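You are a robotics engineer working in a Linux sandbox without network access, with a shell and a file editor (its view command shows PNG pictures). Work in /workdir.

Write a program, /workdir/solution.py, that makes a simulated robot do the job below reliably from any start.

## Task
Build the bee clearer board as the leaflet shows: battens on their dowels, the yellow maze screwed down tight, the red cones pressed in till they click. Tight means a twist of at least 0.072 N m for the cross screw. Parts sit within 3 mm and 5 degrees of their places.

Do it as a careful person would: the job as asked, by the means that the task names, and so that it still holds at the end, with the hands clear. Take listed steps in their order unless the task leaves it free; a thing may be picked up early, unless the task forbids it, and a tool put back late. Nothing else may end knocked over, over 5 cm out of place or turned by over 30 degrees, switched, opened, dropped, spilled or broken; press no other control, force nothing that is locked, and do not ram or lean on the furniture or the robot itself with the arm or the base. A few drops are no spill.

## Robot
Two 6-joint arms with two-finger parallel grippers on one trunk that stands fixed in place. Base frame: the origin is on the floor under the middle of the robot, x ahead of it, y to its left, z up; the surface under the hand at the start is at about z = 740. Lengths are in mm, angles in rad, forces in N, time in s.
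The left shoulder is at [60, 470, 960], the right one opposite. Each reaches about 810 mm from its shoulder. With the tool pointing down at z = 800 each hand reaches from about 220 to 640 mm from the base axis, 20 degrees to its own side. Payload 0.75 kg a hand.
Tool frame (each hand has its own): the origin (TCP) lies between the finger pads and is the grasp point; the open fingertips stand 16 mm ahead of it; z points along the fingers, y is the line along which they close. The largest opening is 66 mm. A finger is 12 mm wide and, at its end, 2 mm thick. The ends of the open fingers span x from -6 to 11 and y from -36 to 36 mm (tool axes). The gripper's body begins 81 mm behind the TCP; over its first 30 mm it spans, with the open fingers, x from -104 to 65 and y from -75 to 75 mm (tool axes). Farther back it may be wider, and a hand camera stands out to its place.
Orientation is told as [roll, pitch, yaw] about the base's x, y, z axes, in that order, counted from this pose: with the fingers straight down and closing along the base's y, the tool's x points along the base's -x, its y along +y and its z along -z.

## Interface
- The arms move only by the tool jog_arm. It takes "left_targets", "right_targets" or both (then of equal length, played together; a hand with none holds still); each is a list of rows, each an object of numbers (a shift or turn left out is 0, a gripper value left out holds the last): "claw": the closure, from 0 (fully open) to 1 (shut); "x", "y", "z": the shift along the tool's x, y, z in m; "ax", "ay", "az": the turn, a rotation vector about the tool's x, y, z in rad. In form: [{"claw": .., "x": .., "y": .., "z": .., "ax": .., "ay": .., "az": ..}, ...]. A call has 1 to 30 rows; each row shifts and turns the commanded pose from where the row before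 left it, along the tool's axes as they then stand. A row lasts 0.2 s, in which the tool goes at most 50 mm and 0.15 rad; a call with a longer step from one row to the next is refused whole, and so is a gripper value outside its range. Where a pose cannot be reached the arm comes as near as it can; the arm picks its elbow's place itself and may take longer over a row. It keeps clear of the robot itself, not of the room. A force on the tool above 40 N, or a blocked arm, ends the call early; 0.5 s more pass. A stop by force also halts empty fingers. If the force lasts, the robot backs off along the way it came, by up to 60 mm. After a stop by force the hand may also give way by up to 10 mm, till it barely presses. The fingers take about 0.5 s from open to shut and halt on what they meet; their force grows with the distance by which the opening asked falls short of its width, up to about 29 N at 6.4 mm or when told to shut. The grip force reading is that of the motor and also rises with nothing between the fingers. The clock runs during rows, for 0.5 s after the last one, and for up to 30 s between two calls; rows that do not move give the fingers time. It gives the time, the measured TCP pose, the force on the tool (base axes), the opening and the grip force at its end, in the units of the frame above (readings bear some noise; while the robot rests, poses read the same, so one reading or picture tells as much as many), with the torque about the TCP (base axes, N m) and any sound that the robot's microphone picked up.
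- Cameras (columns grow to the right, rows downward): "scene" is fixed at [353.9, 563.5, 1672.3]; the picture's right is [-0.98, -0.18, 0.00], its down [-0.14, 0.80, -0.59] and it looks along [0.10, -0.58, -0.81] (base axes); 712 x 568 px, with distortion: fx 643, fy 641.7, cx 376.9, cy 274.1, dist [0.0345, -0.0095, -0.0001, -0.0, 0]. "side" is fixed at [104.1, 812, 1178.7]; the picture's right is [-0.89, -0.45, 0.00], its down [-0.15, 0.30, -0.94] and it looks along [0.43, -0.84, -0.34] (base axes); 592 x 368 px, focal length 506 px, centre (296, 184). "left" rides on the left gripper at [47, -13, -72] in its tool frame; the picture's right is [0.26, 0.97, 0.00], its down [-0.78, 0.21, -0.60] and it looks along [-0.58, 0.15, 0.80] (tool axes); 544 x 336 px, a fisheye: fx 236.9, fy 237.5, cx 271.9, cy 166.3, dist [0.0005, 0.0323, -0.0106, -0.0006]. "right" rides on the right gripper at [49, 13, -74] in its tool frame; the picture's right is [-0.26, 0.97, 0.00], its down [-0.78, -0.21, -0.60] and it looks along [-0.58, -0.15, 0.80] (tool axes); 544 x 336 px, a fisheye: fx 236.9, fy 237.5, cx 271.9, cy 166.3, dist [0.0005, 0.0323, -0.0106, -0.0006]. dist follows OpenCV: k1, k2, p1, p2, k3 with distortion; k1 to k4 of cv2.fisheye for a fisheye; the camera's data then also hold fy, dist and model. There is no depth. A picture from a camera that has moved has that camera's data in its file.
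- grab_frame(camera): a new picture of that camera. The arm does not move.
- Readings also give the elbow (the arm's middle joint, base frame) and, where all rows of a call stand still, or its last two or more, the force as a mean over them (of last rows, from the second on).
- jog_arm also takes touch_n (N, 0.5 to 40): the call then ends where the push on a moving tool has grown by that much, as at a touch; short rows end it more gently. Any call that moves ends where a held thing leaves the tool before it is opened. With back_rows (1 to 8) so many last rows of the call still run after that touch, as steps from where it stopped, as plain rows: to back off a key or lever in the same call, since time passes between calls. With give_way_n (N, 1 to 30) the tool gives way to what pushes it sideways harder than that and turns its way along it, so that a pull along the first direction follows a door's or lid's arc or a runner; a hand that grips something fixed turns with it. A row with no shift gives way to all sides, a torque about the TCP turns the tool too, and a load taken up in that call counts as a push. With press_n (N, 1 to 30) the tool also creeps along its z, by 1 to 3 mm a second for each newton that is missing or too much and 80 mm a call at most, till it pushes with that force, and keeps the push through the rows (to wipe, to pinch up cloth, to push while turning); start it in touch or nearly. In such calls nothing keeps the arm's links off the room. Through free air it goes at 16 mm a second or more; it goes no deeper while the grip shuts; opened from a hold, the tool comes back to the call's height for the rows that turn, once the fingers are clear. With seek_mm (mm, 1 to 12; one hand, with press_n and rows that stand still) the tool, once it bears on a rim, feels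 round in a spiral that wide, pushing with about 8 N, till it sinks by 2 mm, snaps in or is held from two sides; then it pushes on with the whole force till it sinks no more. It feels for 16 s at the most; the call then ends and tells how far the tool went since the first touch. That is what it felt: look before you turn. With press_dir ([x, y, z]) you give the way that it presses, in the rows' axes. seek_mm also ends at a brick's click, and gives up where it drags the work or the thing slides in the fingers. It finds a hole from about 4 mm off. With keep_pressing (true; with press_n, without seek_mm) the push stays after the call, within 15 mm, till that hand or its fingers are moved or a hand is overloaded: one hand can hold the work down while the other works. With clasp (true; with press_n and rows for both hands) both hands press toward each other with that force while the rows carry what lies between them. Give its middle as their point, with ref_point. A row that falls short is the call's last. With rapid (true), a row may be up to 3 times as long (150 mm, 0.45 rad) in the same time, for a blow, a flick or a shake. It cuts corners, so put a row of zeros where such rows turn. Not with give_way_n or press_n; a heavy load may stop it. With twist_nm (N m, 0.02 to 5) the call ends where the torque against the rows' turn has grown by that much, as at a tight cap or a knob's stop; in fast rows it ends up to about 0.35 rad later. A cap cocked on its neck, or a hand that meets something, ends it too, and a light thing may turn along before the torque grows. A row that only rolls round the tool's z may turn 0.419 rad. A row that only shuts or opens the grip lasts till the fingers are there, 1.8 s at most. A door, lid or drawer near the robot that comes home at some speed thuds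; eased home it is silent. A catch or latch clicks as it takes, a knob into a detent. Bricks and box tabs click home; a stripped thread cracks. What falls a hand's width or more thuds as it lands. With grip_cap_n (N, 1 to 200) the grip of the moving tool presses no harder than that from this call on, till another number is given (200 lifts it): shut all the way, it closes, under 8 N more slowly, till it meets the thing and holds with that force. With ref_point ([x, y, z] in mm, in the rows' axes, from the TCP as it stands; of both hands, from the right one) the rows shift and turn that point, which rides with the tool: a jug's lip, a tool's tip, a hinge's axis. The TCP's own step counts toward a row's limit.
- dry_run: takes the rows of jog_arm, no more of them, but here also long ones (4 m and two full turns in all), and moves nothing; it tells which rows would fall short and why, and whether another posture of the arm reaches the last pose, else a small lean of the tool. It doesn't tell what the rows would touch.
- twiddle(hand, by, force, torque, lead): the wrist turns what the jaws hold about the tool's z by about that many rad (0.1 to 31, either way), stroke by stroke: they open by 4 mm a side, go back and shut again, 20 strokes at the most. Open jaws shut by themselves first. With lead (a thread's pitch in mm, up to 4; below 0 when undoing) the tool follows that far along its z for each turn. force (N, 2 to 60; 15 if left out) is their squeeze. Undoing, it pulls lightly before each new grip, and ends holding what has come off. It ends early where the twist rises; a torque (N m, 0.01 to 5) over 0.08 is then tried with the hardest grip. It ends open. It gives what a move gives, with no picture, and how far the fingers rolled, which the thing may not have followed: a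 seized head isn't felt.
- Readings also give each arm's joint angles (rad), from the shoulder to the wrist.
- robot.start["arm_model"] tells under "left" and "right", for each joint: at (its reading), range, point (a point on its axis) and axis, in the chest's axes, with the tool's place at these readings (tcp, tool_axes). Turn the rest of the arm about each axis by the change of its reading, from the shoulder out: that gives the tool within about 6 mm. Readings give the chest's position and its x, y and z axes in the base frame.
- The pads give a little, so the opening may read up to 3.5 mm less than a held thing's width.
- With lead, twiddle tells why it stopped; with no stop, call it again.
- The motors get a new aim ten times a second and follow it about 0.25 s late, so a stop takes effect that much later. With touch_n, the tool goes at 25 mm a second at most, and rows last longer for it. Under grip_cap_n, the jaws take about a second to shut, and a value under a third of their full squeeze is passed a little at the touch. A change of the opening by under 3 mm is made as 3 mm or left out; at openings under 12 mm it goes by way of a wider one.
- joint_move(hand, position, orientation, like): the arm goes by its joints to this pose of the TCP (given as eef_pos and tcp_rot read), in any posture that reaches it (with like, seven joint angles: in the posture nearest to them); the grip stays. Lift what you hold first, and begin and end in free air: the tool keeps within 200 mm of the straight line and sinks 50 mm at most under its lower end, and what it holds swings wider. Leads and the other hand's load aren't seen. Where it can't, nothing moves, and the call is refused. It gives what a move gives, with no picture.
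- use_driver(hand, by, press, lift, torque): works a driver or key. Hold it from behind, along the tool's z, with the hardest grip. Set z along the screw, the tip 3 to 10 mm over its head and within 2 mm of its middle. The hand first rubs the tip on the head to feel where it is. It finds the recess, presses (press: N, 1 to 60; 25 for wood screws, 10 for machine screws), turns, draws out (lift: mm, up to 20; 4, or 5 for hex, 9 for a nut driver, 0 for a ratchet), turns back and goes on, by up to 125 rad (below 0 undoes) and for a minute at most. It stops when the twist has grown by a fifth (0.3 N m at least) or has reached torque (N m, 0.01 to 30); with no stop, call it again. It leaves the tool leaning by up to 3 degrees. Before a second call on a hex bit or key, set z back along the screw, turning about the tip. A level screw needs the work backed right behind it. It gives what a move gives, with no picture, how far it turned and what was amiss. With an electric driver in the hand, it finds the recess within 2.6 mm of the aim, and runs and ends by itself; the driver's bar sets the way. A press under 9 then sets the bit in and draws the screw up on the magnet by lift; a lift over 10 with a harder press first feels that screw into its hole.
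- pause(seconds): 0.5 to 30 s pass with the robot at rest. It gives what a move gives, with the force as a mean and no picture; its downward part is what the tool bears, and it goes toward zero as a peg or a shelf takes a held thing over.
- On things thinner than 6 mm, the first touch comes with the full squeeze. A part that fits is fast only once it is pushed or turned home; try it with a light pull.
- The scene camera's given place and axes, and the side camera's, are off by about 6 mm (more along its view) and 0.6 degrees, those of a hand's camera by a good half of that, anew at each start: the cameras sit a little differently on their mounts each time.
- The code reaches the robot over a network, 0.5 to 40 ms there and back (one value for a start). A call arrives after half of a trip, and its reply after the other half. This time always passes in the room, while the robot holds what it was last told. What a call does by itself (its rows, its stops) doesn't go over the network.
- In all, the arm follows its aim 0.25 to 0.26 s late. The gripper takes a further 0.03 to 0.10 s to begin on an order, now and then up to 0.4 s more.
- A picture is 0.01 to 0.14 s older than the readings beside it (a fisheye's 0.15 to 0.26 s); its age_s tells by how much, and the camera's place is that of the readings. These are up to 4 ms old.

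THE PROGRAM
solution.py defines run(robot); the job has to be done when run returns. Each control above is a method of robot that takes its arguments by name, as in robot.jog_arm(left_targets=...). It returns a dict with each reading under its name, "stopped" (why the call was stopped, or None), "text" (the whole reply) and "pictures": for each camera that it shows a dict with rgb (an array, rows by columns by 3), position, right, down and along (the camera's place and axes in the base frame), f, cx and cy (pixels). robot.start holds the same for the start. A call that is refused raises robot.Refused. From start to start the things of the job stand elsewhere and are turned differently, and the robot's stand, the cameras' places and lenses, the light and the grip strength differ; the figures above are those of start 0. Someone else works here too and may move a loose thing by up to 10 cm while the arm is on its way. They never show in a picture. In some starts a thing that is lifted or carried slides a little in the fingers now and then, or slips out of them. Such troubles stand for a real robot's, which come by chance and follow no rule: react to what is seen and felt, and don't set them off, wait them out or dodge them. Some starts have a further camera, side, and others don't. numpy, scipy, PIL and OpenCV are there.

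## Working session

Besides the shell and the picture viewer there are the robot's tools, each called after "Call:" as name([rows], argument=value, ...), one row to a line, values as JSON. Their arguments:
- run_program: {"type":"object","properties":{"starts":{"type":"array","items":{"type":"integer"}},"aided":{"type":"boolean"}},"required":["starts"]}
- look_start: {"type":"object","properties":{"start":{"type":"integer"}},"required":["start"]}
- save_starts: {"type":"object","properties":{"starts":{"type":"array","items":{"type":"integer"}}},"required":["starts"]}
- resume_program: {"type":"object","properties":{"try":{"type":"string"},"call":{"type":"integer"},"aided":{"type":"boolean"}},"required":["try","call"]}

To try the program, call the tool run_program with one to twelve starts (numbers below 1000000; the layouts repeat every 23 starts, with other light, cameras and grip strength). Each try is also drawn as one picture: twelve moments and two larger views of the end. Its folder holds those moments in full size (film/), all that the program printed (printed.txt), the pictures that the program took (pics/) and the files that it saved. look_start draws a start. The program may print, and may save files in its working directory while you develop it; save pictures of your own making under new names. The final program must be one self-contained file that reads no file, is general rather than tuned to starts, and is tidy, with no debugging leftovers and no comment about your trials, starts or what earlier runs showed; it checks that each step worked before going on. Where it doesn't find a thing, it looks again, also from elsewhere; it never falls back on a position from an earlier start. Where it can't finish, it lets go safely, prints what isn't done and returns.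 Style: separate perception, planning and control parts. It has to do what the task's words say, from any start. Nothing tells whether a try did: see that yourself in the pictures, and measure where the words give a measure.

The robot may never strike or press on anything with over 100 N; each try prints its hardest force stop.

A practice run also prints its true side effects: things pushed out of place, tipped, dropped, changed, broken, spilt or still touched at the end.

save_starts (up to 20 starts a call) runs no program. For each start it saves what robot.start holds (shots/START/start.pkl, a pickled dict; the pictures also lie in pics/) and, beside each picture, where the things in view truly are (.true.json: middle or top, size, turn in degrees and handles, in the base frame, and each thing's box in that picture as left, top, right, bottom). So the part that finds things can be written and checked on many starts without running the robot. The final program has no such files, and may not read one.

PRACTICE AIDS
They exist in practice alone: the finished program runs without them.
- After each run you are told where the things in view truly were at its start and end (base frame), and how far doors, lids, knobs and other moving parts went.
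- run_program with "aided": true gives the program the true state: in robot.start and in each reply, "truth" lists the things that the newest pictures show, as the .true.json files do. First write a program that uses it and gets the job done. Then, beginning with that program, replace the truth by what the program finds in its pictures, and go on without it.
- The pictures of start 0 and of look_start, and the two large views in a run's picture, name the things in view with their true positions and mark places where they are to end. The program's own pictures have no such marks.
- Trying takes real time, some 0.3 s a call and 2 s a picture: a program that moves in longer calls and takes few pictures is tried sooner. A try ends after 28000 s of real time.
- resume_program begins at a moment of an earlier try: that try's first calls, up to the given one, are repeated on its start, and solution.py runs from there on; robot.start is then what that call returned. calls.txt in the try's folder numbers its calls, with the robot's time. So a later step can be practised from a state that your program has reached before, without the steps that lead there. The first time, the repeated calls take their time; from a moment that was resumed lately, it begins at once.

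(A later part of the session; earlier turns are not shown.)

View /workdir/v/a.png

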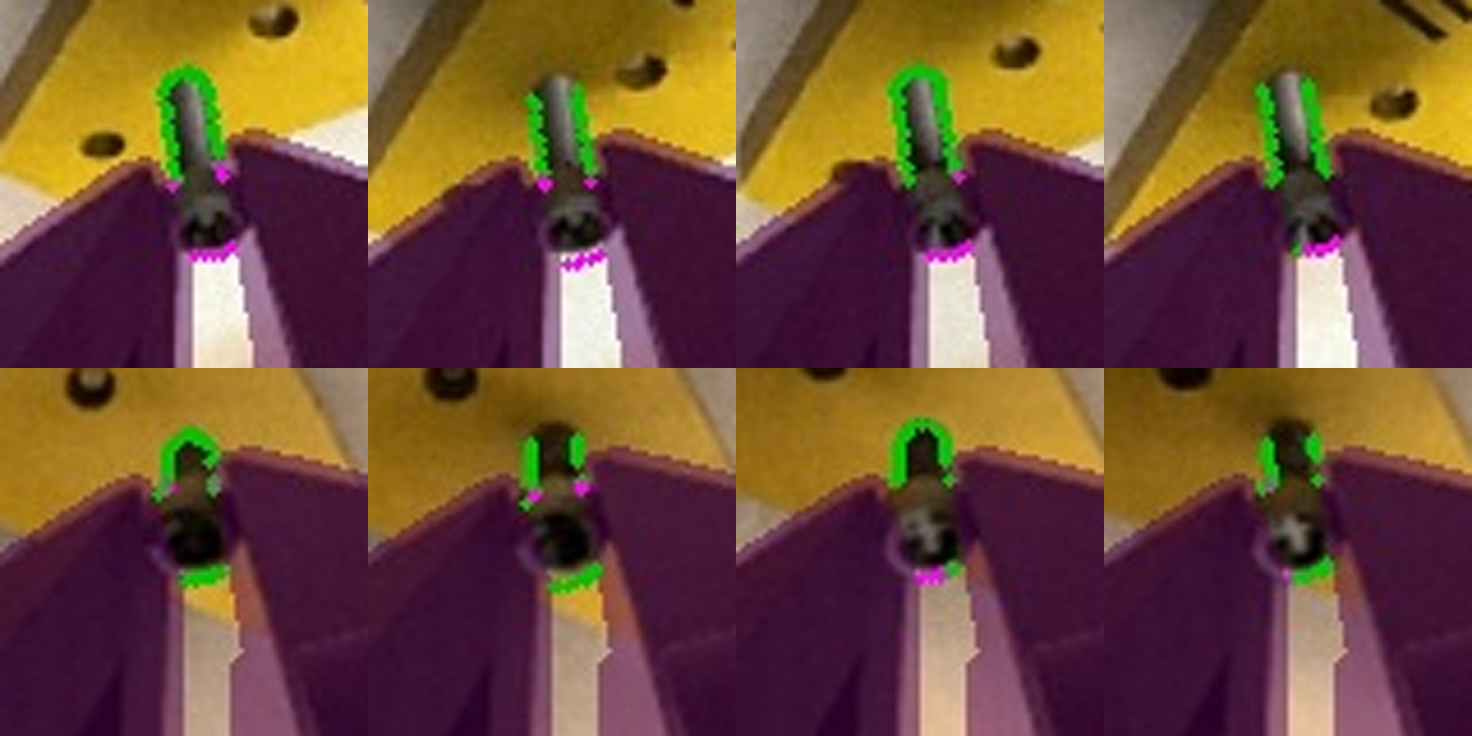

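```bash
cd /workdir && wc -l src/* && cat solution.py && cat dev/wrap.py
```

```text
    19 src/00_head.py
   210 src/10_geometry.py
   354 src/20_shapes.py
   184 src/30_fit.py
   122 src/35_calib.py
   189 src/40_find.py
   461 src/50_plan.py
   226 src/60_control.py
   132 src/65_sight.py
   308 src/70_hands.py
   142 src/75_screws.py
   124 src/80_survey.py
   197 src/90_job.py
  2668 total
import sys
sys.path.insert(0,'/workdir/dev')
import lib
from lib import *
def stop(job):
    return job.mishaps>1 or sum(p.seat is not None for p in job.room.of(lib.SCREW))>N[0]
N=[0,0]
def hook(job):
    N[0]=sum(p.seat is not None for p in job.room.of(lib.SCREW))
    held=Sight.held
    def wrong(s,arm,view,hold):
        held(s,arm,view,hold)
        if N[1]==0:
            N[1]=1;f=hold.part.frame;tip=apply(f,-16*EZ);d=(tip-view.eye)/(tip-view.eye)[2]*(3.5 if job.place[0,3]<420 else -2.5)
            note('wrong by',d);hold.regrip(arm,inverse(shifted(f,d))@arm.tool)
    Sight.held=wrong
def run(robot):
    lib.main(robot,stop=stop,hook=hook)
import sys
sys.path.insert(0,'/workdir/dev')
import lib
def run(robot): lib.main(robot,stop=lambda job:job.mishaps>2)
```

```bash
cd /workdir && cat src/65_sight* src/75_screws*
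```

```text
# ======================================================================================
# Control: looking
# ======================================================================================

class Sight:
    """Looks through the hand cameras and keeps the things' poses up to date."""

    IN_HAND = np.array([1.5, 0.6, 1.0, 0.02, 0.04, 0.015])
    IN_BOTH_HANDS = np.array([1.5, 0.6, 1.0, 0.02, 0.004, 0.004])
    BY_THE_HEAD = np.array([0.7, 0.4, 0.3, 0.015, 0.035, 0.001])

    def __init__(self, rig, room):
        self.rig, self.room = rig, room
        self.board = Part(BOARD, None)
        self.forget()

    def forget(self):
        """Starts the calibration afresh."""
        models = {hand: arm.model for hand, arm in self.rig.arms.items()}
        self.calibration = Calibration(models, self.board)

    def board_was_touched(self):
        self.calibration.board_may_have_moved(2.0, 0.006)

    @property
    def assembly(self):
        return Assembly([thing for thing in self.room.things if thing.seat is not None])

    def _in_the_way(self, part):
        """The things that may hide a part; an obstacle's box is too rough for that."""
        return [thing for thing in self.room.things if thing is not part and not isinstance(thing.shape, Lump)]

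    def board_in(self, arm, view):
        """The board's pose as this hand will meet it."""
        assembly, loose = self.assembly, [thing for thing in self._in_the_way(self.board) if thing.seat is None]
        for distance, turn in ((0.3, 0.001), (8.0, 0.03)):
            self.calibration.board_may_have_moved(distance, turn)
            fit = self.calibration.see_board(arm.hand, arm.q, view, assembly, loose)
            note("board", view, fit, self.board.frame)  # DEV
            if fit.good():
                return fit.frame
        raise Mishap("the board is not seen where it was")

    def _best(self, view, part, starts, prior, pivot):
        lever = carried(pivot, starts[0][:3, 3])
        fit = best_fit(view, part.shape, starts, lever @ prior @ lever.T, self._in_the_way(part))
        note(part.shape.name, view, fit, starts[0])  # DEV
        return fit

    @staticmethod
    def _convinces(fit, shape):
        least = (0.5, 5) if shape is SCREW else (0.6, 10)
        return fit.good(*least) and fit.missed < 0.58

    def _fit(self, view, part, start, prior, pivot):
        fit = self._best(view, part, [start] * 3, prior, pivot)
        if not self._convinces(fit, part.shape):
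            raise Mishap(f"the {part.shape.name} is not seen where it was")
        return fit.frame

    def resting(self, arm, view, part, across=2.5, turn=0.03):
        """The pose of a part that lies about where it is thought to."""
        pivot = arm.tool[:3, 3] * (1, 1, 0) + part.frame[2, 3] * EZ
        turn *= 4 if part.shape is CONE else 1
        prior = spread(across, 0.5, 0.02 if part.shape is CONE else 0.004, turn)
        if part.shape is CONE:
            pivot = part.frame[:3, 3]
        prior += self.calibration.doubt(arm.hand, arm.q, pivot)
        return squared_up(part.shape, self._fit(view, part, part.frame, prior, pivot))

    def locate(self, arm, view, part):
        """The pose of a part that is to be gripped, as this hand will meet it."""
        if part.seat is not None:
            return self.board_in(arm, view) @ part.local
        if part.carrier is not None and part.carrier.shape is BLOCK:
            return self.resting(arm, view, part.carrier) @ part.local
        try:
            part.frame = self.resting(arm, view, part)
        except Mishap:
            part.frame = self.resting(arm, view, part, 7, 0.08)
        return part.frame

    def held(self, arm, view, hold):
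        """Measures how a held part lies in this hand; it may have slid or swung between the pads."""
        part, expected, axes = hold.part, hold.expected(arm), np.kron(np.eye(2), arm.tool[:3, :3])
        deviations = (self.BY_THE_HEAD if part.shape is SCREW else
                      self.IN_BOTH_HANDS if len(hold.arms) == 2 else self.IN_HAND)
        prior = axes @ np.diag(deviations ** 2) @ axes.T
        pivot = expected[:3, 3] if part.shape is SCREW else apply(arm.tool, Fingers.PAD)
        fit = self._best(view, part, [expected] * 3, prior, pivot)
        if fit.support < 0.88 or not self._convinces(fit, part.shape):
            slides = [axes @ (x * deviations[0], 0, z, 0, swing * deviations[4], 0)
                      for swing in (0, -7, 7) for z in (0, 4, -4) for x in (0, -4.5, 4.5, -9, 9)]
            starts = [nudged(expected, carried(pivot, expected[:3, 3]) @ slide) for slide in slides]
            other = self._best(view, part, starts, 5 * prior, pivot)
            if other.support > fit.support + 0.12 or other.support > 0.75 and not self._convinces(fit, part.shape):
                fit = other
        if self._convinces(fit, part.shape):
            hold.regrip(arm, inverse(fit.frame) @ arm.tool)

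    def held_on_its_tip(self, arm, view, hold, height):
        """Measures a held screw whose tip stands at a known height, which tells its distance from the camera."""
        expected = hold.expected(arm)
        tip = apply(expected, -Screw.LENGTH * EZ)
        standing = view.eye + (tip - view.eye) * (height - view.eye[2]) / (tip[2] - view.eye[2])
        starts = [pose(standing, rot(swing * arm.tool[:3, 1])) @ shifted(expected, -tip)
                  for swing in (0, 0, 0.07, -0.07, 0.14, -0.14, 0.21, -0.21)]
        fit = self._best(view, hold.part, starts, spread(0.7, 0.15, 0.03, 0.001), standing)
        if self._convinces(fit, SCREW):
            hold.regrip(arm, inverse(fit.frame) @ arm.tool)

    def off_seat(self, arm, view, part, seat):
        """How far each hole of a part seems to lie from its seat, across the line of sight."""
        seated = self.board_in(arm, view) @ seat
        prior = spread(1.2, 2.0, 0.08 if part.shape is CONE else 2.0 / norm(part.shape.holes).max(), 0.01)
        found, wanted = (apply(frame, part.shape.holes)
                         for frame in (self._fit(view, part, seated, prior, seated[:3, 3]), seated))
        return norm(cross(found - wanted, unit(wanted - view.eye)))

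    def screw_seat(self, arm, view, seat):
        """Where a screw's seat on the maze is, as this hand will meet it."""
        (maze,) = self.room.of(MAZE)
        self.board_was_touched()
        with contextlib.suppress(Mishap):
            self.board_in(arm, view)
        return self.resting(arm, view, maze, 1.5, 0.01) @ inverse(maze.local) @ seat

    def standing_proud(self, view, screw, seated, expected):
        """How far a screw's head stands above its seat."""
        start = raised(seated, expected)
        frame = self._fit(view, screw, start, spread(0.25, 1.2, 0.015, 0.001), start[:3, 3])
        return frame[2, 3] - seated[2, 3]


# ======================================================================================
# Control: setting and tightening screws
# ======================================================================================

class Screwing:
    """Sets screws into the maze and turns them home between the fingertips."""

    LONG_STROKE, SHORT_STROKE, LAST_STROKE, ROW_ROLL = 5.0, 2.4, 1.2, 0.4
    SEATING_TWIST, ASIDE = 0.04, 2.0

    def __init__(self, hands):
        self.hands, self.rig, self.sight = hands, hands.rig, hands.sight
        self.seated = self.proud = None     # of the screw that is being turned

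    def insert(self, seat):
        """Lets the held screw down into its hole and leaves it standing there."""
        hold, (arm,) = self.hands.hold, self.hands.hold.arms
        seated = self.hands.board.frame @ seat

        def tip_at(offset):
            return hold.tools(shifted(seated, offset + Screw.LENGTH * EZ))

        # The shiny tip shows by its colour against the plain yellow between the maze's holes.
        sight = (tip_at(0)[arm] @ arm.model.mount)[:3, 3] - seated[:3, 3]
        aside = 5 * EZ + 10 * sight * (1, 1, 0) / sight[2] - 13.5 * np.sign(seat[0, 3]) * self.hands.board.frame[:3, 0]
        self.hands.carry(shifted(seated, aside + (Screw.LENGTH + 12) * EZ))
        for attempt in range(24):
            if attempt % 3 == 0:
                self.rig.glide(tip_at(aside))
                self.rig.settle(tip_at(aside), 2.0, 2.0, tries=3)
                seated = self._measure(seat, seated, touch=attempt > 0)
                self.rig.glide(tip_at(6 * EZ))
            self.hands.peck(tip_at(0), attempt)
            if self.hands.height_over(tip_at(0)) < -1.8:
                for depth in (6, 9):
                    self.rig.glide(tip_at(-depth * EZ), free=False)
                    note("down", self.hands.height_over(tip_at(0)), arm.force)  # DEV
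                self.hands.check_hold()
                if self.hands.height_over(tip_at(0)) < -5:
                    note("in", self.rig.look(arm))  # DEV
                    self.hands.release()
                    hold.part.seat, hold.part.local = seat, raised(seat, Screw.STANDING)
                    return
            self.hands.rise([arm], 5 - self.hands.height_over(tip_at(0)))
            self.hands.check_hold()
        raise Mishap("the screw does not go into its hole")

    def _measure(self, seat, seated, touch):
        """Sees the held screw over the maze, and returns where its seat is.

        If it has slid in the fingers, or on request, it is seen once more with its tip on the maze.
        """
        hold, (arm,) = self.hands.hold, self.hands.hold.arms
        before, view = hold.part.frame, self.rig.look(arm)
        with contextlib.suppress(Mishap):
            seated = self.sight.screw_seat(arm, view, seat)
        self.sight.held(arm, view, hold)
        if touch or norm(hold.part.frame[:3, 3] - before[:3, 3]) > 1.5:
            gap = apply(hold.part.frame, -Screw.LENGTH * EZ)[2] - seated[2, 3]
            self.rig.glide({arm: raised(arm.tool, -gap - 5.5)}, 0.1, free=False)
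            self.hands.check_hold()
            view = self.rig.look(arm)
            with contextlib.suppress(Mishap):
                seated = self.sight.screw_seat(arm, view, seat)
                note("touch", apply(hold.part.frame, -Screw.LENGTH * EZ)[2] - seated[2, 3], arm.force)  # DEV
                self.sight.held_on_its_tip(arm, view, hold, seated[2, 3])
            self.hands.rise([arm], 6)
        return seated

    def drive(self, screw):
        """Turns a standing screw down till it bears, and then tight."""
        arm = min(self.rig.arms.values(), key=lambda arm: upright_strain([arm], [screw.frame[:3, 3]])[0])
        self.hands.make_room_for([arm])
        self.seated, self.proud = self.hands.board.frame @ screw.seat, screw.local[2, 3] - screw.seat[2, 3]
        self.hands.travel(arm, self._over(arm, 30, self.LONG_STROKE), 32)
        for count in range(20):
            stroke = self.LONG_STROKE if self.proud > 0.9 else self.SHORT_STROKE
            self._grip(arm, screw, max(self.proud - 1, 0.4), stroke, 0.0, look=count % 3 == 0)
            bears = self._turn(arm, stroke, 0.0, twist_nm=self.SEATING_TWIST)
            self.proud -= stroke / (2 * np.pi) * Screw.PITCH
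            screw.local = raised(screw.seat, max(self.proud, 0))
            if bears and self.proud < 1.8 or self.proud < -1.0:
                break
        else:
            raise Mishap("the screw does not come down")
        # The pads hold more twist in a quick stroke than in a slow one.
        self.proud = 0.0
        for count in range(6):
            self._grip(arm, screw, 0.4, self.LAST_STROKE, self.ASIDE, look=count % 2 == 0)
            self._turn(arm, self.LAST_STROKE, self.ASIDE)
        self.hands.rise([arm], self.hands.HOVER)

    def _over(self, arm, height, stroke, aside=0.0):
        """The tool's pose before a stroke, with the head so far aside along the pads."""
        axes = tool_axes(heading_of(self.seated[:3, 3] - arm.shoulder) + stroke / 2)
        return pose(self.seated[:3, 3] + (Fingers.TIP + height) * EZ - aside * axes[:, 0], axes)

    def _look(self, arm, screw, stroke):
        """Sees where the screw is, and how far it has still to go."""
        self.rig.glide({arm: raised(arm.tool, self.seated[2, 3] + Fingers.TIP + 15 - arm.tool[2, 3])}, opening=32)
        self.rig.swing({arm: arm.joints_for(self._over(arm, 15, stroke))})
        view = self.rig.look(arm)
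        self.seated = self.sight.screw_seat(arm, view, screw.seat)
        seen = self.sight.standing_proud(view, screw, self.seated, max(self.proud, 0))
        note("proud", seen, self.proud)  # DEV
        if abs(seen - self.proud) > 1.3 and self.proud != 0:
            self.proud = (self.proud + seen) / 2
        self.rig.glide({arm: self._over(arm, max(self.proud, 0) + 3, stroke)}, opening=18)

    def _grip(self, arm, screw, height, stroke, aside, look):
        """Shuts the fingertips on the head, with the wrist wound back for a stroke."""
        for attempt in range(4):
            if look or attempt:
                self._look(arm, screw, stroke)
            start = self._over(arm, height - 0.4 * attempt, stroke, aside)
            turn_back = arm.joints_for(start)[5] - arm.q[5]
            if abs(turn_back) > 0.3:
                self._roll(arm, turn_back, 0.0)
            self.rig.glide({arm: start}, free=False)
            self.rig.settle({arm: start}, 0.9, 0.7, tries=3)
            note("grip", twist_between(arm.tool, start)[:3])  # DEV
            with contextlib.suppress(Mishap):
                return self.hands.shut_on([arm], SCREW)
            self.rig.set_opening([arm], 18)
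        raise Mishap("the fingers do not get hold of the screw's head")

    def _turn(self, arm, angle, aside, **options):
        """Turns the gripped head and lets go of it. Tells whether the twist ended the stroke."""
        roll = arm.q[5]  # DEV
        stopped = self._roll(arm, angle, aside, **options)
        note("stroke", arm.q[5] - roll, arm.opening, (stopped or "")[:70])  # DEV
        self.rig.set_opening([arm], 18)
        return stopped is not None and "torque grew" in stopped

    def _roll(self, arm, angle, aside, **options):
        """Rolls the tool quickly round a line that runs so far aside of its own axis."""
        pivot = arm.kinematics.forward(arm.aim) @ pose(aside * EX)
        angles = np.linspace(0, angle, int(np.ceil(abs(angle) / self.ROW_ROLL - 1e-6)) + 1)[1:]
        aims = [arm.kinematics.postures(pivot @ pose(axes=rot_z(a)) @ pose(-aside * EX))[0] for a in angles]
        return self.rig.send({arm: aims}, **options)
```

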